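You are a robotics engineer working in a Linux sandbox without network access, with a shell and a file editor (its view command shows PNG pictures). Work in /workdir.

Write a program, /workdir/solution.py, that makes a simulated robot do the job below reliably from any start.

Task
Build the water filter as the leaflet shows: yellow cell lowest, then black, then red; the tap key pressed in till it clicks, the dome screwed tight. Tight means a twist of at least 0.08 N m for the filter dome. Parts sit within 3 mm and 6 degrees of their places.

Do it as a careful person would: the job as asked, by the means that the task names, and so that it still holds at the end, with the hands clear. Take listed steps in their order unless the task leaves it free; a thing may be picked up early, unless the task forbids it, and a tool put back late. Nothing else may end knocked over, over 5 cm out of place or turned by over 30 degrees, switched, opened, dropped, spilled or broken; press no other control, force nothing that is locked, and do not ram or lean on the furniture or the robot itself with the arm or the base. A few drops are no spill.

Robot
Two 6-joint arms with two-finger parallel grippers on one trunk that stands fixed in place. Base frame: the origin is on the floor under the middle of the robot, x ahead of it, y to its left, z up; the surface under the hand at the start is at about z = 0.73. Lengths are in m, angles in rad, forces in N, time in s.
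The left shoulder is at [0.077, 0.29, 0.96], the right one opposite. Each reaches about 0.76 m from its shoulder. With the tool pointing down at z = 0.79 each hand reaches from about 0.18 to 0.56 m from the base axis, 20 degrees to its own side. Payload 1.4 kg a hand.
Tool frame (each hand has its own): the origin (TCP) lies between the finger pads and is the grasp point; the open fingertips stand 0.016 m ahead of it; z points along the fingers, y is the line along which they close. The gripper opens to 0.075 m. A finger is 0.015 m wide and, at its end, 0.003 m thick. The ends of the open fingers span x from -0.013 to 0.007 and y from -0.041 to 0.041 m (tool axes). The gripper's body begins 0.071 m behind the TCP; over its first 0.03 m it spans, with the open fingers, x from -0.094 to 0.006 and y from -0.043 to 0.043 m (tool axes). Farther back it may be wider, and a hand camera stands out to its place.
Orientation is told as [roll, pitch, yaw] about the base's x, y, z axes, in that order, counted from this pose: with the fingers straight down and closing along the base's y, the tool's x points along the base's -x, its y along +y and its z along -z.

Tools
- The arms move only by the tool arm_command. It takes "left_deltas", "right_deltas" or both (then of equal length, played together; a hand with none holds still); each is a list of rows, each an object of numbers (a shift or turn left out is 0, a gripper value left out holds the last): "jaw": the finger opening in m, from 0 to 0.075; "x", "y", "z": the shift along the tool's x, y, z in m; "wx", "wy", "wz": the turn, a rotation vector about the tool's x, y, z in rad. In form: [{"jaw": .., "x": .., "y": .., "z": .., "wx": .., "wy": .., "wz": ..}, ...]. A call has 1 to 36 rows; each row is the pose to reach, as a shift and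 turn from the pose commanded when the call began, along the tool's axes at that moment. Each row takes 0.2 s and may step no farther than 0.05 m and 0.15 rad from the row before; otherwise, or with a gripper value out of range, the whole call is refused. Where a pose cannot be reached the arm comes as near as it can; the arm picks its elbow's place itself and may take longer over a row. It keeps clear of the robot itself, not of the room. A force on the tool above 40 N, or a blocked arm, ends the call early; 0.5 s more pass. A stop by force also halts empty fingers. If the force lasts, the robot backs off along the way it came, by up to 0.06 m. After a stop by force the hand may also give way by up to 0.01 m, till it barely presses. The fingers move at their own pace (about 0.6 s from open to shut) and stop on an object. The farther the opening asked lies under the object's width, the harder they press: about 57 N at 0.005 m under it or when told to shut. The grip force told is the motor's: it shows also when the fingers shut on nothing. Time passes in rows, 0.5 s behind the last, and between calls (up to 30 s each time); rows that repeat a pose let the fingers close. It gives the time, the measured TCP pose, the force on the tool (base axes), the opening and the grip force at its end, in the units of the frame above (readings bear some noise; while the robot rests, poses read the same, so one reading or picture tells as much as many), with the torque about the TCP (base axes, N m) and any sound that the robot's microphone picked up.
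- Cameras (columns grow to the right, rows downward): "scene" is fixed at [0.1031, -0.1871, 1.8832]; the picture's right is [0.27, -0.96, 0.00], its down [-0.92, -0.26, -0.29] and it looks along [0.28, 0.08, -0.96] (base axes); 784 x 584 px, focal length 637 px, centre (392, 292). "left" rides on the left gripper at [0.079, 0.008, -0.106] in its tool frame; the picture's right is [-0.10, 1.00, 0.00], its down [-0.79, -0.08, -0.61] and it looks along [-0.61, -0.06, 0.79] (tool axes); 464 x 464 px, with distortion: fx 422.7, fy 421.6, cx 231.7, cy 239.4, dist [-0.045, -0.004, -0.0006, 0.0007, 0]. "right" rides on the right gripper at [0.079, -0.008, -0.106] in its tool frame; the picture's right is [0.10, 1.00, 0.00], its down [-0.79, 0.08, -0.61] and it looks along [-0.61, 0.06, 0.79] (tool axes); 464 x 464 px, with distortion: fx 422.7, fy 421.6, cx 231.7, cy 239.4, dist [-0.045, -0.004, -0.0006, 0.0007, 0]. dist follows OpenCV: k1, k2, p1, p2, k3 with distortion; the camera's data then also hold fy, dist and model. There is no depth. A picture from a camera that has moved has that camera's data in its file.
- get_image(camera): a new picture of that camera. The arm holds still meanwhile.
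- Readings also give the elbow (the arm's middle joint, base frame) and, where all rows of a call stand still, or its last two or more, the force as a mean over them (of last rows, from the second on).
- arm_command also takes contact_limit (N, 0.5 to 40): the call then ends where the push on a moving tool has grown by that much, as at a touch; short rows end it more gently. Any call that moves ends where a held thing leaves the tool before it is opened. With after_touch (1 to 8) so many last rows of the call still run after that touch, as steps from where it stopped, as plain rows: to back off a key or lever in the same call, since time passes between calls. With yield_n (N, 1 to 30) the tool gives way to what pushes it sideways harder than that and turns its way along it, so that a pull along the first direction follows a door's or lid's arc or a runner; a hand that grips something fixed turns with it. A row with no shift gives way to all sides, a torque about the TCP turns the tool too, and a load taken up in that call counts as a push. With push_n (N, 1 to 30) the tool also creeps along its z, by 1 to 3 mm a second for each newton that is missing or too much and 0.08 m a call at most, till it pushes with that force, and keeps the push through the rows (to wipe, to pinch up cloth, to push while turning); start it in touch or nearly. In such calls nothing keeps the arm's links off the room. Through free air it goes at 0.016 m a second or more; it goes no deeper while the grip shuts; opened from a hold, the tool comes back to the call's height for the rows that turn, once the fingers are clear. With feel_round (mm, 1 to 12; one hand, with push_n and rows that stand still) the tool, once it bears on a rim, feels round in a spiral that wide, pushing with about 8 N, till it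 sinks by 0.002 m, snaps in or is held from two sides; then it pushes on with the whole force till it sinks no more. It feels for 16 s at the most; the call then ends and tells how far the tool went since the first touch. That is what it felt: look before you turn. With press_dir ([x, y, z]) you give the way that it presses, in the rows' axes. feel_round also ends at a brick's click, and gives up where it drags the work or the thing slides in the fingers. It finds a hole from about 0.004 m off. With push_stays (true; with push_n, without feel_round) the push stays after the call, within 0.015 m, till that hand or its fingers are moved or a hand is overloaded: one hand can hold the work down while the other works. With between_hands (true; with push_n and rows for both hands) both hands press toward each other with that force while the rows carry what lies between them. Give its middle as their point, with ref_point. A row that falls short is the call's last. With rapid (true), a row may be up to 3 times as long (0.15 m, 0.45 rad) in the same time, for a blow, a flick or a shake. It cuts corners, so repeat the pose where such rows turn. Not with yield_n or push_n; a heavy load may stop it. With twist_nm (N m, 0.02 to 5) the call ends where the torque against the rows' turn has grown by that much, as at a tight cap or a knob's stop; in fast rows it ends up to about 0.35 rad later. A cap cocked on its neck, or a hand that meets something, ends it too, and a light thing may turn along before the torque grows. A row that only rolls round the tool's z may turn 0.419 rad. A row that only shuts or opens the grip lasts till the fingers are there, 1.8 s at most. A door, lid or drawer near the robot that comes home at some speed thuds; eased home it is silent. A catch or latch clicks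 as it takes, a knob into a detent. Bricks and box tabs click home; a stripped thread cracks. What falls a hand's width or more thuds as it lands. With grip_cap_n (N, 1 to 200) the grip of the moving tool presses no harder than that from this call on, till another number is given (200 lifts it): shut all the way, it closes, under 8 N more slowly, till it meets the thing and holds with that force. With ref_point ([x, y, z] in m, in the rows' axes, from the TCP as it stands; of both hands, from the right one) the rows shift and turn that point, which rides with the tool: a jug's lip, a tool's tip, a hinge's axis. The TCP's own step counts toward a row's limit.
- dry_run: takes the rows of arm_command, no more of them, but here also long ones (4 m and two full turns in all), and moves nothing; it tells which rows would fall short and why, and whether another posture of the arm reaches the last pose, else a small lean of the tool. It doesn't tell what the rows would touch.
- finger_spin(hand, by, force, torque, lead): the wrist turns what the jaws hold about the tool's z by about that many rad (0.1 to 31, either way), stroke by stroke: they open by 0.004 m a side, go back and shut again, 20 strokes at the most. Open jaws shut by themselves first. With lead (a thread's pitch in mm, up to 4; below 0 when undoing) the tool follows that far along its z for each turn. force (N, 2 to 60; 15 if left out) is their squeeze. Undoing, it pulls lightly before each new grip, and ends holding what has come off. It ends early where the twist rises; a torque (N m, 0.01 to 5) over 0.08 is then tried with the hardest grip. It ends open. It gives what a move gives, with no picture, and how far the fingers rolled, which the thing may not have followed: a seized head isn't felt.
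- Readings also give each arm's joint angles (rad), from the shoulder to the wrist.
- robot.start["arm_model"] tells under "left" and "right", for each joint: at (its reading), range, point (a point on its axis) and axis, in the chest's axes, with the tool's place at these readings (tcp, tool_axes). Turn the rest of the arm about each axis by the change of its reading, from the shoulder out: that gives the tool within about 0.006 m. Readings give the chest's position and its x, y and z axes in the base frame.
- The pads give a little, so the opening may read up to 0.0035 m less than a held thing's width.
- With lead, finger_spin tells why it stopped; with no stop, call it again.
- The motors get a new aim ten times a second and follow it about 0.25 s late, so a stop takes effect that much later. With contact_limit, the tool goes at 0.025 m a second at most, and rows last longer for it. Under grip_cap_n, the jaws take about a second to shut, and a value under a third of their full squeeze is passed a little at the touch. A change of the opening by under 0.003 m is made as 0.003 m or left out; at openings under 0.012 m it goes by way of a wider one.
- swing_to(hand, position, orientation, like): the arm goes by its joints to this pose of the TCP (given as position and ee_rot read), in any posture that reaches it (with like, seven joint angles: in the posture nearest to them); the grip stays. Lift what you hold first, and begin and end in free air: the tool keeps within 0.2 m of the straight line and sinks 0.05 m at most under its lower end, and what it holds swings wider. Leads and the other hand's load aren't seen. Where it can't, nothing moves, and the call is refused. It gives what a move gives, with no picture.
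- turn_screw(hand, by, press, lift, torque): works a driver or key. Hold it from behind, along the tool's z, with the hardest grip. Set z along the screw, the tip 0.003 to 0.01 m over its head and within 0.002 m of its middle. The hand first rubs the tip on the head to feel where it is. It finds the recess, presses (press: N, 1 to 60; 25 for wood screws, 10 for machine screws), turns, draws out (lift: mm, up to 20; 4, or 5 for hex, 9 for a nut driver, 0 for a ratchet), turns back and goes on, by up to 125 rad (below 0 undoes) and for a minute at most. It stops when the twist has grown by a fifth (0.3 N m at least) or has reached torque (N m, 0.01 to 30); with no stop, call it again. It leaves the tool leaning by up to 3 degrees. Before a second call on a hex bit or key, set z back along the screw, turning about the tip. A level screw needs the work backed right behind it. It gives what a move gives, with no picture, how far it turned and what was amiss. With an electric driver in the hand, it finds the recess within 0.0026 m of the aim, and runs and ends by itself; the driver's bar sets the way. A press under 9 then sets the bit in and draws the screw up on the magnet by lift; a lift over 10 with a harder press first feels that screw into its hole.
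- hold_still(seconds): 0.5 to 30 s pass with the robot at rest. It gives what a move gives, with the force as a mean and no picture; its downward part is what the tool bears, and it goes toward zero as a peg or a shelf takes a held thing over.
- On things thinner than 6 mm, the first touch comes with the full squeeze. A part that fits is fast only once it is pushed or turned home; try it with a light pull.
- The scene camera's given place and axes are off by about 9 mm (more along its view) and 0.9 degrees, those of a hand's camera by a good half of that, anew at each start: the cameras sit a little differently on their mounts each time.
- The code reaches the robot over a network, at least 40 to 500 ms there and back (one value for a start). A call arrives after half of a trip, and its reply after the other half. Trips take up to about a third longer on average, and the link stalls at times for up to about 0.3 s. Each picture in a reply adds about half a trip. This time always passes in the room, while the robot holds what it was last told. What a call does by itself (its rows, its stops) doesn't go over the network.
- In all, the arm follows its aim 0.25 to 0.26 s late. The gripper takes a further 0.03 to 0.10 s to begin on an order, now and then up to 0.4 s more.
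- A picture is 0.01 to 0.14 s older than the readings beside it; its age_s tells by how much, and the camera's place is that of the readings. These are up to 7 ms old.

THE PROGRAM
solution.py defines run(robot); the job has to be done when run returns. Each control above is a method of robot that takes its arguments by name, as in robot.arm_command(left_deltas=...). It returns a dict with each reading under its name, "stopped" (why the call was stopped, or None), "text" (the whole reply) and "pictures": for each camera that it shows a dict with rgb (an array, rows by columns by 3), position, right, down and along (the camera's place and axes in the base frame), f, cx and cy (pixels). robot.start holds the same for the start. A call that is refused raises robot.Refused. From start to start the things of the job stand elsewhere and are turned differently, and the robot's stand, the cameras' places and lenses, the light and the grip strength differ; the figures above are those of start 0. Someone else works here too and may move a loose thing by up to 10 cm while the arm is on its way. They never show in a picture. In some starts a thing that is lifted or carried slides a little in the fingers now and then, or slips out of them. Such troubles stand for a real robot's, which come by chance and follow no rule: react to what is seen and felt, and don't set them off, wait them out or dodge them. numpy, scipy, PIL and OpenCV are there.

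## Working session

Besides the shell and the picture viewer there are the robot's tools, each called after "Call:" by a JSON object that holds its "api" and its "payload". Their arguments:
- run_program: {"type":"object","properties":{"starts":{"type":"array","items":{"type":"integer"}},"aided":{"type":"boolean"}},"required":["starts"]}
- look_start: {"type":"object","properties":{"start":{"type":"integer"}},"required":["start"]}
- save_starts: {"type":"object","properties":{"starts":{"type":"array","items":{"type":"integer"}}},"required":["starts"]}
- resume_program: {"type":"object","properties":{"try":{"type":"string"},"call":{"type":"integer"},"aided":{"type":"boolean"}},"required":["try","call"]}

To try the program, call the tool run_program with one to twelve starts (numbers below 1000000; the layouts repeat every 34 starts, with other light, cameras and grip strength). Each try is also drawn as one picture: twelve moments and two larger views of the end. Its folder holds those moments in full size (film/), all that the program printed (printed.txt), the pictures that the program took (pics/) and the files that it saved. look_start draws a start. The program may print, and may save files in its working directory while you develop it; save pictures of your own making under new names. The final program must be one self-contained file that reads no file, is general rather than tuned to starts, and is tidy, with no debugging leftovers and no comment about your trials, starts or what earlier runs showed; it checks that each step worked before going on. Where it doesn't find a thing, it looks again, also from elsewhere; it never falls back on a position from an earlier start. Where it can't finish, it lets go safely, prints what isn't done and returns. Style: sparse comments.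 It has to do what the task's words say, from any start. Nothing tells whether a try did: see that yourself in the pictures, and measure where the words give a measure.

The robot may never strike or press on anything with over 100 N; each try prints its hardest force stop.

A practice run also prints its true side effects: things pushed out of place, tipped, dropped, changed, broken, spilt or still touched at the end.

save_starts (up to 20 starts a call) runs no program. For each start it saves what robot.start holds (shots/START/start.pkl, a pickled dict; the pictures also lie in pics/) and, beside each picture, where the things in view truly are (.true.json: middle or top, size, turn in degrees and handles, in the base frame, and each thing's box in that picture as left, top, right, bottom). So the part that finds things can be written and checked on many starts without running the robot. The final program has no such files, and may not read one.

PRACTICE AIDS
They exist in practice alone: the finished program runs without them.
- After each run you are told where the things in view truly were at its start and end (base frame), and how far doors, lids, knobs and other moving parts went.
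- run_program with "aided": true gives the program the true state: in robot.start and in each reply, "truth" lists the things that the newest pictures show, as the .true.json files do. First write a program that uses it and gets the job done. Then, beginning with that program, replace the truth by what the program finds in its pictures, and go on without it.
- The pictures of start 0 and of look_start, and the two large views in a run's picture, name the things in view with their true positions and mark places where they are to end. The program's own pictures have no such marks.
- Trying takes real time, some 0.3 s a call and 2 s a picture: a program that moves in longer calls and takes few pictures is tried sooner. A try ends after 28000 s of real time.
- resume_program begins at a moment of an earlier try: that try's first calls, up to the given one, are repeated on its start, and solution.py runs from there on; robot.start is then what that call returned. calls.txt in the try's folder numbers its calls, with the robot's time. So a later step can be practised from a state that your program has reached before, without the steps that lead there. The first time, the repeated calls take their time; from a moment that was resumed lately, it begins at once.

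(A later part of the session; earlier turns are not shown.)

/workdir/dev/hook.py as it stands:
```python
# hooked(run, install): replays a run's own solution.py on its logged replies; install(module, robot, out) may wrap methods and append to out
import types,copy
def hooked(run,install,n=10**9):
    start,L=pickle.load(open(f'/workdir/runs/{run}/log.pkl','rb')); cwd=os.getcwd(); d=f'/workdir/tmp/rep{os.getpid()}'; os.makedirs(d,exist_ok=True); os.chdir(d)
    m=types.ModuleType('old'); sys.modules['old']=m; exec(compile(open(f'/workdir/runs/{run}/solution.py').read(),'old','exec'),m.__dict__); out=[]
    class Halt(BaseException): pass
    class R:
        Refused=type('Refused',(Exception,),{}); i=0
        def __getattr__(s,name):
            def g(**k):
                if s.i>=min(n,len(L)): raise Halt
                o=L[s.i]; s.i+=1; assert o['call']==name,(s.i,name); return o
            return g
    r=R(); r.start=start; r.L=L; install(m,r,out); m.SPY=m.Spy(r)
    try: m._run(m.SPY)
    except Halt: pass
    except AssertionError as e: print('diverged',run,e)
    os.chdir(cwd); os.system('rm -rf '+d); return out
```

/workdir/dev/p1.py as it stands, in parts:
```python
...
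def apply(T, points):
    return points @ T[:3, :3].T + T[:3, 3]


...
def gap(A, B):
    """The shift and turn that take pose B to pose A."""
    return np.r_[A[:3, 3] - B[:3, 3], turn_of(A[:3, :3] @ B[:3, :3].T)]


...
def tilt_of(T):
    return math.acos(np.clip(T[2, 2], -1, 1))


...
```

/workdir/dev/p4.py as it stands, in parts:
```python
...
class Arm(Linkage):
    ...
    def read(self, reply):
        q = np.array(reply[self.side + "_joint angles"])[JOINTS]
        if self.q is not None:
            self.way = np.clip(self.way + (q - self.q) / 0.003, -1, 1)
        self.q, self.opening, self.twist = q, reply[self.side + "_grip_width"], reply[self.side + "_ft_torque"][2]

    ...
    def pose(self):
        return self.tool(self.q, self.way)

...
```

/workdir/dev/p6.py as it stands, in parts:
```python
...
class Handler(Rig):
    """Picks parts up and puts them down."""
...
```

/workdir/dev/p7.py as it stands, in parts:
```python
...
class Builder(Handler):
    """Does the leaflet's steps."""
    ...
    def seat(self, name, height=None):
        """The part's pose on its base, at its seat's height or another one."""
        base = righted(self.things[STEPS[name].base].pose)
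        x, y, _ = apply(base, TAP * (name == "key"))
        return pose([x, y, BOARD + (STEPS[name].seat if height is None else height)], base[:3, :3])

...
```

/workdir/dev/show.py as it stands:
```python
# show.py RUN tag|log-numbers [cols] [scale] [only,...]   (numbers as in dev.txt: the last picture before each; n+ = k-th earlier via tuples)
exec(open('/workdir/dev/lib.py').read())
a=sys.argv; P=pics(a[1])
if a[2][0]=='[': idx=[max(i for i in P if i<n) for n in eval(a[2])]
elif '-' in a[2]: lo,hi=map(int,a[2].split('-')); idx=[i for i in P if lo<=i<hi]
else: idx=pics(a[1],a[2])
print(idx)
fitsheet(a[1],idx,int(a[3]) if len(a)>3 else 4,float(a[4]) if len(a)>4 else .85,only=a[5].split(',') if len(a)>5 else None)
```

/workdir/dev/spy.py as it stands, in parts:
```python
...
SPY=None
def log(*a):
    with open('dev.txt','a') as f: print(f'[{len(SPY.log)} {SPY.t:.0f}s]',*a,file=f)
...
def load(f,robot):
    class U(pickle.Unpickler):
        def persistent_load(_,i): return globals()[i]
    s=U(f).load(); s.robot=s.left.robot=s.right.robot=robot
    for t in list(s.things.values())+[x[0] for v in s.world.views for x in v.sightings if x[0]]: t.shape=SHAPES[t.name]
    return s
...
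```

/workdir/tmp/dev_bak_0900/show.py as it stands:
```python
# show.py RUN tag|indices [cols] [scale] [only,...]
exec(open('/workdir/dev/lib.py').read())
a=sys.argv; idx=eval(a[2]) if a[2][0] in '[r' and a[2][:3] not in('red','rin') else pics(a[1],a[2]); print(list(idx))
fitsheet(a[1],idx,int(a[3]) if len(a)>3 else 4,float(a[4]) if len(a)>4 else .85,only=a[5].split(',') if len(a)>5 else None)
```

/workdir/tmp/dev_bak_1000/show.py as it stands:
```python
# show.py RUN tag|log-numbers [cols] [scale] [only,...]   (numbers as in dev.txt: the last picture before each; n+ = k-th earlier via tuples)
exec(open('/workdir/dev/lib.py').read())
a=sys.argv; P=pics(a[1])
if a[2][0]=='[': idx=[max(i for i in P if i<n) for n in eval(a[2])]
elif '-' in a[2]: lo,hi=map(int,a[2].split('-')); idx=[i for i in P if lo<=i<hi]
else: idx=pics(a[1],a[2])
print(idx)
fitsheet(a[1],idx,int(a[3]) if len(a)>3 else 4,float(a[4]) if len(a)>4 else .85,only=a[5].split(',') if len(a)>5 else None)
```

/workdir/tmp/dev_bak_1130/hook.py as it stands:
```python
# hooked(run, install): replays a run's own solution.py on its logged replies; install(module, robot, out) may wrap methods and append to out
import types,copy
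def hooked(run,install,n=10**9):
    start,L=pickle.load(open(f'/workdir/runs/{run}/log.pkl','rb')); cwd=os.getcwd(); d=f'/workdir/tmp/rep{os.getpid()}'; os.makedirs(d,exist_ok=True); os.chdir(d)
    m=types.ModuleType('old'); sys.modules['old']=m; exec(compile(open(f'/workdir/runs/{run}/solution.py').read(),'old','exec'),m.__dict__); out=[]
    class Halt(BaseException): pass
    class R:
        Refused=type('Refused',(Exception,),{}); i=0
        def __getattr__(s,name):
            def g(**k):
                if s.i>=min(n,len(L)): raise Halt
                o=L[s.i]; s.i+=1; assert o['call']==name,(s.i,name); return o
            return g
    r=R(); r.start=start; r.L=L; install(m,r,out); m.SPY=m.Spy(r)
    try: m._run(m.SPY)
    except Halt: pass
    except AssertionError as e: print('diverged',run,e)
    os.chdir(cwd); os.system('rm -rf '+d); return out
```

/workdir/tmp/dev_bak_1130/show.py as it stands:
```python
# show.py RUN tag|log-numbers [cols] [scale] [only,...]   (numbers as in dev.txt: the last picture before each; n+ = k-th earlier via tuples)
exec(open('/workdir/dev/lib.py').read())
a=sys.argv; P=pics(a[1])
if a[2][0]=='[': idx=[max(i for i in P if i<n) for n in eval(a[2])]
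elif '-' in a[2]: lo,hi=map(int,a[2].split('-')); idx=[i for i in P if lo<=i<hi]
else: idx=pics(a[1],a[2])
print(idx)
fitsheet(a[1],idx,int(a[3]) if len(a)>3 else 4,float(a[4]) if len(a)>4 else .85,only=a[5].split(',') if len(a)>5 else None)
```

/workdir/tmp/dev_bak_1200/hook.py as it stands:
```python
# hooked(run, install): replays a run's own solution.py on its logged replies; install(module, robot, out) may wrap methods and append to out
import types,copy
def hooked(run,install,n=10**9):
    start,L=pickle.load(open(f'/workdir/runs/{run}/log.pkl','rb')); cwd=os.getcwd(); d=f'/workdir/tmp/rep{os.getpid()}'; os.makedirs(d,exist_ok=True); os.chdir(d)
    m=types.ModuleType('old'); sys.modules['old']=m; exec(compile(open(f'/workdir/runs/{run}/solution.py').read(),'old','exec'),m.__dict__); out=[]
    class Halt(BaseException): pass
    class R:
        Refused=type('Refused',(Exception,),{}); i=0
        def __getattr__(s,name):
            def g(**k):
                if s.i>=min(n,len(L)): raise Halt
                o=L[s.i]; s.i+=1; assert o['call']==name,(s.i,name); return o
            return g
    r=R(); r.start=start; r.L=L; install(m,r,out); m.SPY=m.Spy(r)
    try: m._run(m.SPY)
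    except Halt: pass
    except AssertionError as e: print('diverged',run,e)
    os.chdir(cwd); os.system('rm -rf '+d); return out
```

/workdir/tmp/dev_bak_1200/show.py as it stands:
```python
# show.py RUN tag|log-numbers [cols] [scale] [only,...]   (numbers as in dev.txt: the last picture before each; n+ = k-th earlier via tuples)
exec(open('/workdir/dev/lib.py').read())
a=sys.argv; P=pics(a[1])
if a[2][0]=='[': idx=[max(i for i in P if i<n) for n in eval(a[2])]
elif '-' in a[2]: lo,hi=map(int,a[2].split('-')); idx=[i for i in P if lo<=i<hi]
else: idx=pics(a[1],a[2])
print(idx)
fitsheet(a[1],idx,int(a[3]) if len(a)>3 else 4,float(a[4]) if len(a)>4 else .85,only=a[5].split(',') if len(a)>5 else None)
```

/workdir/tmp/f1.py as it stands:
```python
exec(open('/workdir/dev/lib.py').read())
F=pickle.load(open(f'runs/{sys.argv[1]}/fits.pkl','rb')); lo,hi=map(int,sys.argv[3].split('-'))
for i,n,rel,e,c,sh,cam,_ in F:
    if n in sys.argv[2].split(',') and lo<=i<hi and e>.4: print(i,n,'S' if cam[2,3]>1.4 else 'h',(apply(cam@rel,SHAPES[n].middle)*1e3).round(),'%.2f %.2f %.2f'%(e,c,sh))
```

```bash
cd /workdir && sed -n '/== sleeve/,$p' runs/017_start57/dev.txt | cut -c1-150 | grep -v "thud" | grep -v "None$" | head -24; echo; sed -n '/== sleeve/,/== black/p' runs/017_start46/dev.txt | cut -c1-150 | grep -v "thud" | head -36
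```

```text
[194 476s] == sleeve
[203 499s]  pick sleeve left awk 0.50 w 47.6/47.6 [1.9 0.4 9.4]
[207 505s]   FORCED DROP sleeve hand z 235 lies ([230, 59, -42], 180, 48.0)
[207 505s]   FAIL in fit : the sleeve slipped out of the fingers @ ['fit:1893', 'insert:1798', 'travel:1206', '_follow2:2091']
[214 520s]  check sleeve False [ -1.7   0.9 -10.5 -57.9 -82.9] true ([230, 59, -42], 180, 48.0)
[216 525s]   FAIL in fit : the sleeve lies where it can't be taken @ ['fit:1891', 'relocate:1608']
[220 533s]  check sleeve False False true ([230, 59, -42], 180, 48.0)
[224 573s]  inspect sleeve [0.486 0.004 0.783] False False ([230, 59, -42], 180, 48.0)
[225 594s]   FAIL in inspect : no place to look from @ ['inspect:1323', 'look_at:1308']
[231 618s]  inspect sleeve [ 0.334 -0.148  0.742] True ('tilt 18', array([-167.1, -178.8,  -18.3])) ([230, 59, -42], 180, 48.0)
[233 622s]   FAIL in pick : the sleeve is not where it was @ ['pick:1502']
[239 636s]  check sleeve False [  -1.8    0.2   -8.2  -42.9 -131.6] true ([230, 59, -42], 180, 48.0)
[243 646s]   FAIL in pick : the sleeve is not where it was @ ['pick:1502']
[249 660s]  check sleeve False False true ([230, 59, -42], 180, 48.0)
[251 664s]   FAIL in inspect : no place to look from @ ['inspect:1323', 'look_at:1308']
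[257 721s]  inspect sleeve [ 0.334 -0.148  0.742] False False ([230, 59, -42], 180, 48.0)
[259 724s]  inspect sleeve [ 0.514 -0.148  0.742] False False ([230, 59, -42], 180, 48.0)
[261 738s]  inspect sleeve [ 0.334 -0.308  0.742] False False ([230, 59, -42], 180, 48.0)
[263 752s]  inspect sleeve [ 0.514 -0.308  0.742] False False ([230, 59, -42], 180, 48.0)
[265 764s]  inspect sleeve [ 0.334 -0.468  0.742] False False ([230, 59, -42], 180, 48.0)
[271 792s]  inspect sleeve [ 0.514 -0.468  0.742] False False ([230, 59, -42], 180, 48.0)
[273 796s]  inspect sleeve [ 0.334 -0.008  0.742] False False ([230, 59, -42], 180, 48.0)
[274 812s]   FAIL in inspect : no place to look from @ ['inspect:1323', 'look_at:1308']
[276 816s]  inspect sleeve [0.334 0.152 0.742] False False ([230, 59, -42], 180, 48.0)

[171 373s] == sleeve
[179 390s]  pick sleeve left awk 0.50 w 47.0/47.0 [1.  1.  0.6]
[183 394s]   FORCED DROP sleeve hand z 232 lies ([217, 164, -42], 180, 0.0)
[183 394s]   FAIL in fit : the sleeve slipped out of the fingers @ ['fit:1893', 'insert:1798', 'travel:1206', '_follow2:2091']
[190 405s]  check sleeve False [ -1.8   0.1 -10.1 -67.  -94.1] true ([217, 164, -42], 180, 0.0)
[194 412s]   FAIL in pick : the sleeve is not where it was @ ['pick:1502']
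[200 422s]  check sleeve False False true ([217, 164, -42], 180, 0.0)
[208 483s]  inspect sleeve [0.454 0.002 0.781] False False ([217, 164, -42], 180, 0.0)
[210 487s]  inspect sleeve [0.518 0.12  0.742] False False ([217, 164, -42], 180, 0.0)
[213 511s]  inspect sleeve [ 0.364 -0.091  0.742] False False ([217, 164, -42], 180, 0.0)
[219 545s]  inspect sleeve [ 0.544 -0.091  0.742] False False ([217, 164, -42], 180, 0.0)
[225 566s]  inspect sleeve [ 0.364 -0.251  0.742] False False ([217, 164, -42], 180, 0.0)
[227 570s]  inspect sleeve [ 0.544 -0.251  0.742] False False ([217, 164, -42], 180, 0.0)
[229 582s]  inspect sleeve [ 0.364 -0.411  0.742] False False ([217, 164, -42], 180, 0.0)
[235 615s]  inspect sleeve [ 0.544 -0.411  0.742] False False ([217, 164, -42], 180, 0.0)
[238 621s]  inspect sleeve [0.364 0.049 0.742] False False ([217, 164, -42], 180, 0.0)
[239 638s]   FAIL in inspect : no place to look from @ ['inspect:1323', 'look_at:1308']
[241 641s]  inspect sleeve [0.364 0.209 0.742] False False ([217, 164, -42], 180, 0.0)
[245 666s]  inspect sleeve [0.544 0.209 0.742] True ('tilt 179', array([215.7, 164.2, -39.8])) ([217, 164, -42], 180, 0.0)
[253 680s]  pick sleeve left awk 0.00 w 40.2/40.2 [0.6 0.5 5.4]
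[253 680s]   FAIL in put_down : no free way for the arm @ ['put_down:1595', 'travel:1200', 'route:1146', 'route:1147']
[260 694s]  put down sleeve [0.348 0.194 0.768] tilt 1.57
[266 714s]  inspect sleeve [0.348 0.194 0.77 ] True ('tilt 85', array([-134.4,  147. ,  -38.1])) ([-134, 146, -39], 86, -69.0)
[271 730s]  pick sleeve left awk 0.00 w 40.3/40.3 [-0.3  0.3 -1.3]
[273 734s]   gauge 1  [ 0.9  0.3 -1.6 -2.  24.8  2.9]
[277 741s]  put down sleeve [0.394 0.244 0.776] tilt 0.31
[277 741s]   FAIL in fit : the sleeve had to be set down elsewhere first @ ['fit:1892']
[284 752s]  inspect sleeve [0.391 0.243 0.775] True ('tilt 0', array([-97.2, 191.8, -29.9])) ([-97, 192, -30], 0, 7.0)
[289 761s]  pick sleeve left awk 0.38 w 47.5/47.5 [-0.3 -1.2  1.1]
[298 777s]  enter lean 0 depth 52.3 short 0.2 [-2.6  2.9  9.9  9.9]
[301 781s]  check sleeve True [ 0.6  0.3  0.1  0.7 -5.2] true ([0, 2, 62], 0, -6.0)
[301 781s] == yellow
[310 797s]  pick yellow right awk 0.75 w 31.0/31.0 [ 2.5 -0.   1.3]
[314 801s]   FORCED DROP yellow hand z 179 lies ([130, -223, -52], 0, 57.0)
[314 801s]   FAIL in fit : the yellow slipped out of the fingers @ ['fit:1893', 'insert:1798', 'travel:1206', '_follow2:2091']
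[322 818s]  inspect yellow [ 0.613 -0.173  0.752] True ('tilt 0', array([ 130. , -223.2,  -52.6])) ([130, -223, -52], 0, 57.0)
```

```bash
cd /workdir && python dev/show.py 017_start48 57-90 5 0.62 key,tank 2>&1 | tail -1; python tmp/f1.py 017_start48 key 57-90 | cut -c1-150 | head -50
```

```text
[57, 60, 61, 63, 64, 70, 71, 73, 75, 77, 81, 87, 88]
57 key h [ 524. -187.  779.] 0.56 0.99 0.24
57 key h [ 523. -187.  775.] 0.78 0.81 0.24
57 key h [ 524. -190.  780.] 0.45 0.95 0.28
60 key h [ 368.  -58. 1030.] 0.57 0.79 0.21
60 key h [ 369.  -42. 1029.] 0.78 0.80 0.27
60 key h [ 369.  -40. 1028.] 0.73 0.82 0.28
63 key h [ 371.  -40. 1024.] 0.87 0.94 0.15
64 key h [ 367.  -62. 1031.] 0.82 0.79 0.38
70 key h [ 367.  -58. 1031.] 0.81 0.81 0.56
70 key h [ 369.  -59. 1031.] 0.83 0.83 0.57
70 key h [ 368.  -59. 1031.] 0.82 0.83 0.56
71 key h [ 367.  -57. 1032.] 0.74 0.88 0.64
73 key h [ 366.  -56. 1032.] 0.83 0.83 0.58
73 key h [ 368.  -58. 1032.] 0.82 0.83 0.58
73 key h [ 367.  -57. 1032.] 0.82 0.83 0.58
75 key h [333. 109. 854.] 0.82 0.92 0.57
75 key h [333. 108. 852.] 0.79 0.92 0.58
75 key h [333. 108. 853.] 0.80 0.91 0.57
77 key h [333. 105. 830.] 0.80 0.91 0.58
77 key h [333. 104. 829.] 0.80 0.91 0.58
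77 key h [333. 105. 829.] 0.80 0.91 0.58
81 key h [328. 109. 825.] 0.79 0.87 0.57
81 key h [328. 108. 824.] 0.79 0.89 0.59
81 key h [328. 109. 825.] 0.79 0.88 0.57
87 key h [329. 109. 829.] 0.84 0.87 0.57
87 key h [329. 109. 829.] 0.85 0.88 0.58
87 key h [329. 109. 829.] 0.84 0.87 0.57
88 key h [329. 109. 827.] 0.67 0.87 0.75
```

View /workdir/tmp/s.png

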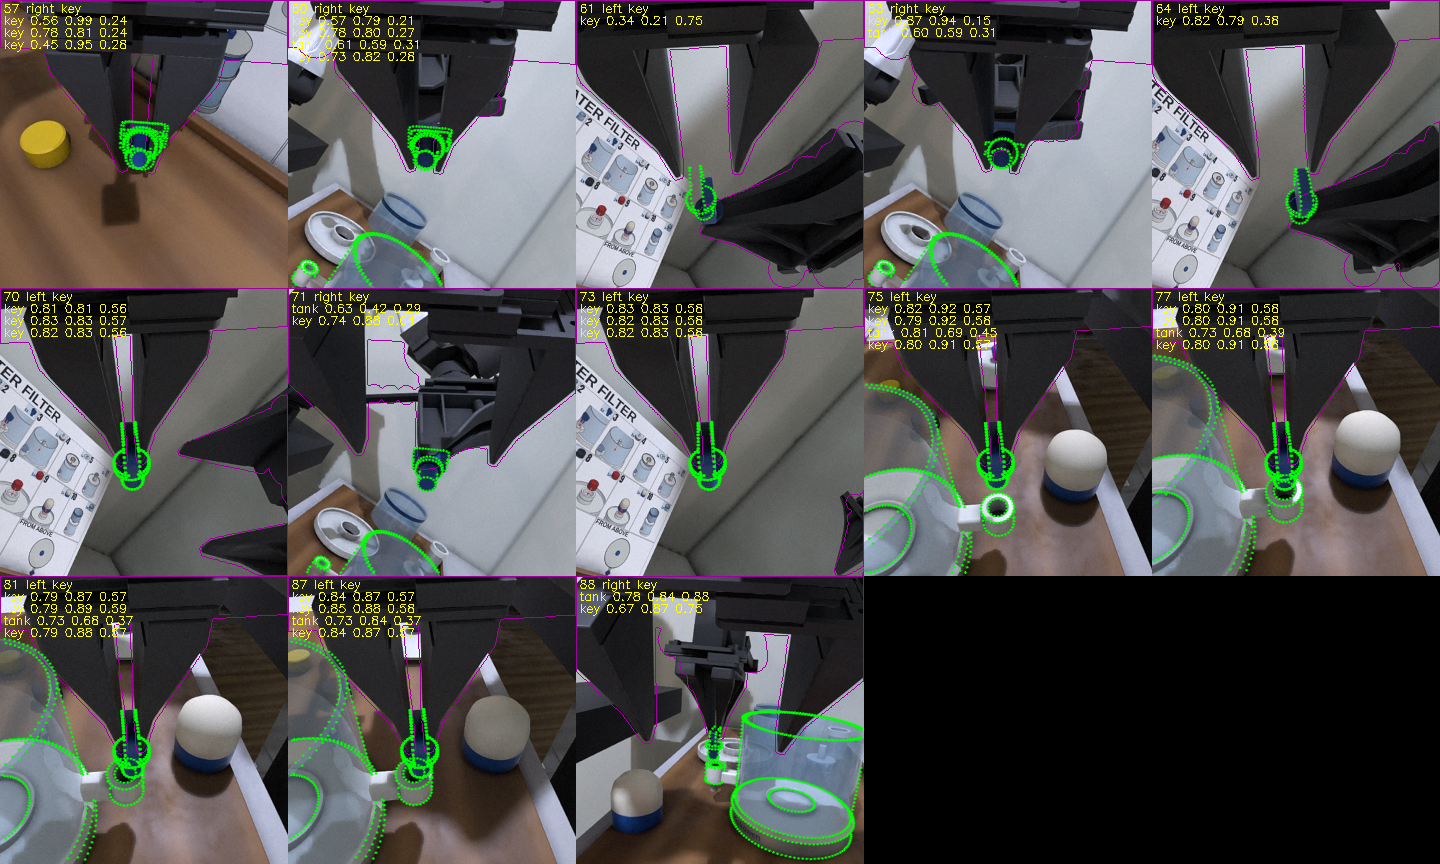

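```bash
cd /workdir && cat > tmp/h5.py <<'EOF'
import sys,os,pickle,numpy as np
exec(open('/workdir/dev/hook.py').read())
np.set_printoptions(precision=1,suppress=True,linewidth=170)
def install(m,r,out):
    g0=m.Handler.gauge
    def g(s,arm,*o):
        x=g0(s,arm,*o); T=arm.pose@arm.held.pose; n=arm.held.name; tr=m.SPY.truth
        if r.i>=int(sys.argv[2]):
            print(r.i,n,'est mid-tank',(m.apply(T,arm.held.shape.middle)-s.things['tank'].pose[:3,3]-.0625*m.Z)*1e3,'tilt %.1f'%np.degrees(m.tilt_of(T)),'true',(np.array(tr[n]['centre'])-tr['tank']['centre']-[.019,0,0])*1e3,tr[n]['tilt'],'tank yaw est %.1f true %.1f'%(np.degrees(np.arctan2(s.things['tank'].pose[1,0],s.things['tank'].pose[0,0])),tr['tank']['yaw']+90),'seat',(s.seat(n)[:3,3]-s.things['tank'].pose[:3,3])*1e3)
        return x
    m.Handler.gauge=g
    e0=m.Builder.enter
    def e(s,arm,mouth,*a):
        f0=arm.follow
        def f(P,push=np.zeros(6),**k):
            x=f0(P,push,**k); print('    follow',len(P),m.gap(arm.pose@arm.held.pose,mouth)*1e3,'off',arm.offset*1e3); return x
        arm.follow=f
        try: return e0(s,arm,mouth,*a)
        finally: del arm.follow
    m.Builder.enter=e
hooked(sys.argv[1],install,int(sys.argv[3]))
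EOF
python tmp/h5.py 017_start48 70 95; python - <<'EOF'
import pickle
s,L=pickle.load(open('/workdir/runs/017_start48/log.pkl','rb'))
print([ (k,v) for k,v in [t for t in L[77]['truth'] if t['name']=='tap key'][0].items()])
print(L[93]['text'][:600])
EOF
```

```text
the key slipped out of the fingers; trying again
    follow 3 [-0.06   -0.8968  2.5642 -4.7288 -1.7764 -0.7294] off [0. 0. 0.]
    follow 14 [-0.7979 -0.9513  1.4792 -2.5292 -3.4558 -3.6372] off [0. 0. 0.]
    follow 5 [  -1.4627   -3.5072    4.7514 -255.9173    1.2658   -2.467 ] off [0. 0. 0.]
    follow 6 [  -0.8024   -1.926     3.9028 -248.15     -1.3699   -1.1603] off [ 0.6417  0.572  -0.2355]
    follow 26 [  0.1731  -3.193    2.524  -11.2437  -6.5132   4.6025] off [ 0.6417  0.572  -0.2355]
    follow 5 [ -1.4096   2.8503  11.9148 227.4773   6.0286  -0.9386] off [ 0.6417  0.572  -0.2355]
the arm met something; trying again
[('name', 'tap key'), ('centre', [0.329, 0.099, 0.828]), ('size', [0.03, 0.021, 0.04]), ('yaw', 90.0), ('tilt', 0), ('foot_top_z', [0.808, 0.848])]
t: 259.6
left_position: [0.4124, 0.2871, 0.8282]
left_ee_rot: [0.155, -0.096, -1.187]
left_wrist_force: [0.4, -0.1, 0.2]
left_ft_torque: [-0.06, 0.06, 0.04]
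left_grip_width: 0.0
left_grasp_force: 37.9
left_joint angles: [0.141, 0.377, 0.0, 2.005, 0.578, 1.567, -1.037]
left_elbow: [0.1761, 0.2831, 1.205]
right_position: [0.33, -0.4306, 1.0666]
right_ee_rot: [-0.005, -0.344, -0.449]
right_wrist_force: [0.0, 0.1, 0.2]
right_ft_torque: [-0.03, 0.0, 0.02]
right_grip_width: 0.075
right_grasp_force: 0.0
right_joint angles: [-0.447, 0.009, 0.0, 1.464, 1.325, 1.578, 0.002]
right_elbow: [0.08, -0.3097, 
```

```bash
cd /workdir && sed -i 's/m.Handler.gauge/m.Builder.gauge/g; s/^np.set_printoptions.*//; s/^def install(m,r,out):/def install(m,r,out):\n    np.set_printoptions(precision=1,suppress=True,linewidth=170)/' tmp/h5.py && python tmp/h5.py 017_start48 74 91 | grep -v follow; python - <<'EOF'
import pickle
s,L=pickle.load(open('/workdir/runs/017_start48/log.pkl','rb'))
for i in range(74,90):
    l=L[i]; print(i,l['call'],l['args'].get('camera',''),[(t['name'][-4:],t['centre'],t['tilt'],t['yaw']) for t in l.get('truth',[]) if t['name'] in('tap key','filter tank')], l.get('left_position'))
EOF
```

```text
the key slipped out of the fingers; trying again
74 key est mid-tank [ -67.5 -161.8  227.7] tilt 65.6 true [ -67. -163.  228.] 65 tank yaw est 0.4 true 0.0 seat [-100.    -0.7   42. ]
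76 key est mid-tank [-101.2    1.2   51. ] tilt 0.4 true [-101.    0.   49.] 0 tank yaw est 0.5 true 0.0 seat [-100.    -0.9   42.1]
78 key est mid-tank [-101.2    0.6   26.8] tilt 0.4 true [-101.   -1.   24.] 0 tank yaw est 0.3 true 0.0 seat [-100.    -0.5   41.9]
82 key est mid-tank [-104.7    2.1   22.7] tilt 1.0 true [-105.    1.   22.] 1 tank yaw est 0.4 true 0.0 seat [-100.    -0.6   42.2]
89 key est mid-tank [-104.2    2.1   22.7] tilt 1.1 true [-104.    2.   23.] 1 tank yaw est 0.2 true 0.0 seat [-100.    -0.4   41.9]
the arm met something; trying again
74 arm_command  [(' key', [0.329, 0.1, 0.853], 0, 91.0), ('tank', [0.411, 0.1, 0.804], 0, -90.0)] [0.3294, 0.1102, 0.8765]
75 get_image left [(' key', [0.329, 0.1, 0.853], 0, 91.0), ('tank', [0.411, 0.1, 0.804], 0, -90.0)] None
76 arm_command  [(' key', [0.33, 0.099, 0.829], 0, 90.0), ('tank', [0.411, 0.1, 0.804], 0, -90.0)] [0.329, 0.107, 0.8523]
77 get_image left [(' key', [0.329, 0.099, 0.828], 0, 90.0), ('tank', [0.411, 0.1, 0.804], 0, -90.0)] None
78 arm_command  [(' key', [0.331, 0.097, 0.82], 1, 90.0), ('tank', [0.411, 0.1, 0.804], 0, -90.0)] [0.3309, 0.1065, 0.8427]
79 arm_command  [(' key', [0.33, 0.097, 0.82], 1, 89.0), ('tank', [0.411, 0.1, 0.805], 0, -90.0)] [0.3301, 0.1055, 0.8421]
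80 arm_command  [(' key', [0.324, 0.102, 0.824], 1, 89.0), ('tank', [0.411, 0.1, 0.804], 0, -90.0)] [0.3256, 0.1114, 0.8478]
81 get_image left [(' key', [0.325, 0.101, 0.826], 1, 89.0), ('tank', [0.411, 0.1, 0.804], 0, -90.0)] None
82 arm_command  [(' key', [0.328, 0.101, 0.822], 15, 90.0), ('tank', [0.411, 0.1, 0.804], 0, -90.0)] [0.3283, 0.1151, 0.8421]
83 arm_command  [(' key', [0.329, 0.102, 0.821], 15, 90.0), ('tank', [0.411, 0.1, 0.804], 0, -90.0)] [0.3292, 0.1164, 0.8414]
84 arm_command  [(' key', [0.33, 0.096, 0.82], 1, 90.0), ('tank', [0.411, 0.1, 0.804], 0, -90.0)] [0.3291, 0.1057, 0.8422]
85 arm_command  [(' key', [0.324, 0.102, 0.824], 2, 90.0), ('tank', [0.411, 0.1, 0.804], 0, -90.0)] [0.3253, 0.1114, 0.8483]
86 arm_command  [(' key', [0.326, 0.102, 0.827], 1, 90.0), ('tank', [0.411, 0.1, 0.804], 0, -90.0)] [0.3269, 0.1116, 0.8501]
87 get_image left [(' key', [0.326, 0.102, 0.827], 1, 90.0), ('tank', [0.411, 0.1, 0.804], 0, -90.0)] None
88 get_image right [(' key', [0.326, 0.102, 0.827], 1, 90.0), ('tank', [0.411, 0.1, 0.804], 0, -90.0)] None
89 arm_command  [(' key', [0.329, 0.097, 0.83], 12, 90.0), ('tank', [0.411, 0.1, 0.804], 0, -90.0)] [0.3287, 0.1013, 0.8547]
```

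```bash
cd /workdir && python - <<'EOF'
import glob,re,collections
S=collections.defaultdict(list)
for d in sorted(glob.glob('runs/01[457]_*/dev.txt')):
    step=None; seq=[]
    for l in open(d):
        if '==' in l:
            if seq: S[step].append(seq)
            step=l.split('== ')[-1].strip(); seq=[]
        m=re.search(r'enter lean (\S+) depth (\S+) short (\S+)',l)
        if m: seq.append((float(m[1]),float(m[3])))
    if seq: S[step].append(seq)
for k,v in S.items(): print(k,len(v),[s for s in v if len(s)>1])
EOF
grep -h "SLID" runs/01[457]_*/dev.txt | cut -c1-100
```

```text
key 24 [[(0.0, 11.0), (0.25, 12.0)]]
case 23 []
deck 22 []
sleeve 20 []
yellow 20 []
black 20 []
red 20 []
dome 20 [[(0.0, 11.6), (-0.09, -1.9)]]
ring 20 [[(0.0, 4.7), (0.05, 0.3)]]
lid 20 []
[46 112s]   gauge 2 SLID [ -0.9   0.3   1.2 -35.5  25.6  -4.3]
[104 202s]   gauge 0 SLID [  -2.6   -0.1   -0.2    8.3 -174.8   -3.4]
[336 576s]   gauge 1 SLID [ 2.7 -1.1 -3.6 15.6 -0.9 -6. ]
[46 113s]   gauge 1 SLID [ 1.8  0.   1.7 46.4  0.9 -6.9]
[159 316s]   gauge 1 SLID [ -3.8  -0.1  -1.1  -5.8 -20.9   0.8]
[49 140s]   gauge 2 SLID [  0.1   0.3   0.8 -29.1  19.1  -2.5]
[329 747s]   gauge 1 SLID [  2.    1.7  -4.5 -24.9   2.1  13.9]
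[387 718s]   gauge 2 SLID [  1.4   1.2  -3.7 -21.5  17.2  14.7]
[49 114s]   gauge 2 SLID [ 0.2 -0.   0.4 30.  20.4  2.7]
[100 208s]   gauge 1 SLID [ -1.4  -0.6   1.2   5.9 -83.   -2.9]
[104 216s]   gauge 1 SLID [  2.8  -0.2  -1.1  -0.6 116.7  -0.5]
[123 251s]   gauge 0 SLID [  -3.6    0.2    2.5   -1.9 -244.8    1.1]
[143 281s]   gauge 0 SLID [  -4.5    0.     3.2   -2.9 -248.9   -0.1]
[164 313s]   gauge 0 SLID [  -4.1    0.1    3.    -3.2 -251.3    0.7]
[184 344s]   gauge 0 SLID [  -3.9   -0.     2.8   -0.7 -242.7   -0.4]
[204 375s]   gauge 0 SLID [  -3.7   -0.1    3.8   -1.8 -246.4   -2.4]
[224 408s]   gauge 0 SLID [  -3.5    0.1    2.7   -1.9 -239.4   -0.4]
[244 439s]   gauge 0 SLID [  -3.8    0.3    1.4   -4.3 -211.8    1.9]
[264 470s]   gauge 0 SLID [  -3.5    0.2    2.    -4.  -204.3    1.8]
[351 666s]   gauge 1 SLID [  2.7   1.7  -6.1 -28.  -13.4  16.9]
[358 646s]   gauge 1 SLID [ 1.1 -0.3 -0.6  0.6  0.4  3. ]
[46 119s]   gauge 2 SLID [  0.5   0.1   0.6 -18.4   5.6 -16.7]
[49 122s]   gauge 2 SLID [-0.1 -0.1  0.1 -2.3  5.3  3.3]
[367 712s]   gauge 1 SLID [  3.5  -2.2  -6.9  28.  -14.5 -18.1]
[63 143s]   gauge 1 SLID [ -0.1   0.2   0.1  -9.3 -14.4 -14.7]
[46 124s]   gauge 2 SLID [-0.9  0.   3.2 50.  57.6 11.5]
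[203 419s]   gauge 1 SLID [ 5.1 -0.3  6.8  4.3 64.6 -2.6]
[326 643s]   gauge 1 SLID [ 8.3 -1.2 11.5  7.3  7.5 -9.6]
[42 104s]   gauge 1 SLID [  0.7  -0.1  -1.3  46.3 -18.6 -12.1]
[376 740s]   gauge 1 SLID [  3.3  -1.8  -5.2  28.8  -1.6 -14.1]
[147 319s]   gauge 1 SLID [  0.3  -0.2   0.9  17.3 -56.5   2.7]
[149 321s]   gauge 1 SLID [-0.  -0.  -0.  -0.8 -1.3 -0.1]
[151 323s]   gauge 1 SLID [ 0.   0.1 -0.  -3.  -1.1 -1.1]
[152 323s]   gauge 1 SLID [-0.  -0.1 -0.   2.8 -0.9  1.3]
[153 323s]   gauge 1 SLID [-0.  -0.  -0.   0.8  1.9  0.5]
[154 323s]   gauge 1 SLID [-0.   0.   0.1  1.2 -2.3 -0.2]
[155 323s]   gauge 1 SLID [ 0.   0.  -0.  -3.4  0.2 -0.7]
[156 323s]   gauge 1 SLID [-0.1 -0.1  0.1  2.9  0.6  1.2]
[157 323s]   gauge 1 SLID [ 0.   0.  -0.2 -0.8  2.   0.3]
[158 323s]   gauge 1 SLID [-0.   0.   0.1  3.2 -2.3  0.8]
[159 323s]   gauge 1 SLID [ 0.1 -0.  -0.1 -3.8  0.9 -0.4]
[43 113s]   gauge 1 SLID [  2.5  -0.2  -0.4 -76.9  46.4 -14.1]
[243 585s]   gauge 1 SLID [ -0.4  -0.3   0.2  -3.1  35.2 -16. ]
[62 188s]   gauge 1 SLID [-10.    1.3  16.7   6.2  89.9   1.3]
```

```bash
cd /workdir && python - <<'EOF'
import glob,re,collections,numpy as np,pickle
S=collections.defaultdict(list)
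for d in sorted(glob.glob('runs/01[57]_*/dev.txt')):
    for l in open(d):
        m=re.search(r'check (\w+) True \[([^\]]+)\]',l)
        if m: S[m[1]].append([float(x) for x in m[2].split()])
np.set_printoptions(precision=1,suppress=True)
for k,v in S.items(): v=np.array(v); print(k,len(v),'aside max %.1f'%np.hypot(v[:,0],v[:,1]).max(),'dz',v[:,2].min(),v[:,2].max(),'tilt',np.hypot(v[:,3],v[:,4]).max().round())
s,L=pickle.load(open('runs/017_start57/log.pkl','rb'))
print([t for t in s['truth'] if t['name'] in('teak board','filter leaflet')])
EOF
python dev/show.py 017_start57 "[195,216]" 2 0.9 none; cat dev/lib.py | head -40
```

```text
key 17 aside max 2.7 dz 0.1 2.2 tilt 56.0
case 17 aside max 1.1 dz -2.0 -0.0 tilt 30.0
deck 17 aside max 1.8 dz -0.6 0.3 tilt 4.0
sleeve 15 aside max 3.0 dz -0.8 1.0 tilt 25.0
yellow 15 aside max 1.9 dz 40.0 40.0 tilt 0.0
black 15 aside max 2.0 dz 20.0 20.0 tilt 0.0
red 15 aside max 4.6 dz -0.3 3.0 tilt 126.0
dome 15 aside max 3.3 dz 3.8 6.6 tilt 43.0
ring 15 aside max 2.0 dz -0.4 0.4 tilt 3.0
lid 15 aside max 2.1 dz -1.4 -0.0 tilt 39.0
[{'name': 'teak board', 'centre': [0.46, 0.0, 0.742], 'size': [0.86, 0.36, 0.024], 'yaw': -90.0, 'tilt': 0, 'foot_top_z': [0.73, 0.754]}]
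[193, 215]
import sys,os,pickle,json,glob,time
os.environ['OMP_NUM_THREADS']='1'; os.environ['OPENBLAS_NUM_THREADS']='1'
sys.path.insert(0,'/workdir/dev')
for _f in sorted(glob.glob('/workdir/dev/p[0-9].py')): exec(compile(open(_f).read(),_f,'exec'))
from sheet import sheet
np.set_printoptions(precision=4,suppress=True,linewidth=170); cv2.setNumThreads(1)
SHORT={'filter tank':'tank','tap key':'key','mineral stone case':'case','filter deck':'deck','cartridge sleeve':'sleeve','sand cell':'yellow','charcoal cell':'black','resin cell':'red','filter dome':'dome','tank ring':'ring','tank lid':'lid','teak board':'board'}
def camof(pic):
    U,_,V=np.linalg.svd(np.stack([pic['right'],pic['down'],pic['along']],1)); return pose(pic['position'],U@V)
def draw(shot,rgb,items,scale=1):
    im=np.clip(rgb[:,:,::-1]*min(2.,235/np.percentile(rgb,99.5)),0,255).astype(np.uint8); im=cv2.resize(im,None,fx=scale,fy=scale,interpolation=cv2.INTER_CUBIC)
    for k in cv2.findContours(cv2.resize(shot.masked,im.shape[1::-1]),cv2.RETR_LIST,cv2.CHAIN_APPROX_SIMPLE)[0]: cv2.polylines(im,[k],True,(160,0,160))
    for shape,T,txt in items:
        if T is None: continue
        _,u,_,ok=shot.outline(shape,T)
        for p in u[ok&shot.in_picture(u)]: cv2.circle(im,tuple((((p+.5)*scale-.5)*8).astype(int).tolist()),5,(0,255,0),-1,cv2.LINE_AA,3)
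        c=shot.pixels(T[:3,3])*scale
        if abs(c).max()<3000: cv2.putText(im,txt,tuple(c.astype(int).tolist()),0,.4,(0,255,255),1)
    return im
IDX=[0,1,3,4,5,6]
def logviews(run):
    s,L=pickle.load(open(f'/workdir/runs/{run}/log.pkl','rb')); last=dict(s); V=[]; way={h:np.zeros(6) for h in('left','right')}; TT={}
    for l in [s]+L:
        for t in l.get('truth',[]):
            if t['name'] in SHORT: TT.setdefault(SHORT[t['name']],t)
    for i,l in enumerate(L):
        if 't' in l:
            for h in way:
                d=(np.array(l[h+'_joint angles'])-last[h+'_joint angles'])[IDX]; way[h]=np.clip(way[h]+d/.004,-1,1)
        last.update(l); TT.update({SHORT[t['name']]:t for t in l.get('truth',[]) if t['name'] in SHORT})
        for c,p in l.get('pictures',{}).items():
            v=dict(i=i,cam=c,pic=p,tag=l.get('tag'),truth=dict(TT))
            if c!='scene': v.update(q=np.array(last[c+'_joint angles'])[IDX],way=way[c].copy(),w=last[c+'_grip_width'])
            V.append(v)
    return s,V
def replay(run,h):
    s,L=pickle.load(open(f'/workdir/runs/{run}/log.pkl','rb')); K=Linkage(h)
    P=lambda o:pose(o[h+'_position'],Rotation.from_euler('xyz',o[h+'_ee_rot']).as_matrix()@FINGERS_DOWN); T=P(s); out=[]
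    for i,l in enumerate(L):
        if l['call']=='arm_command' and h+'_deltas' in l['args']:
```

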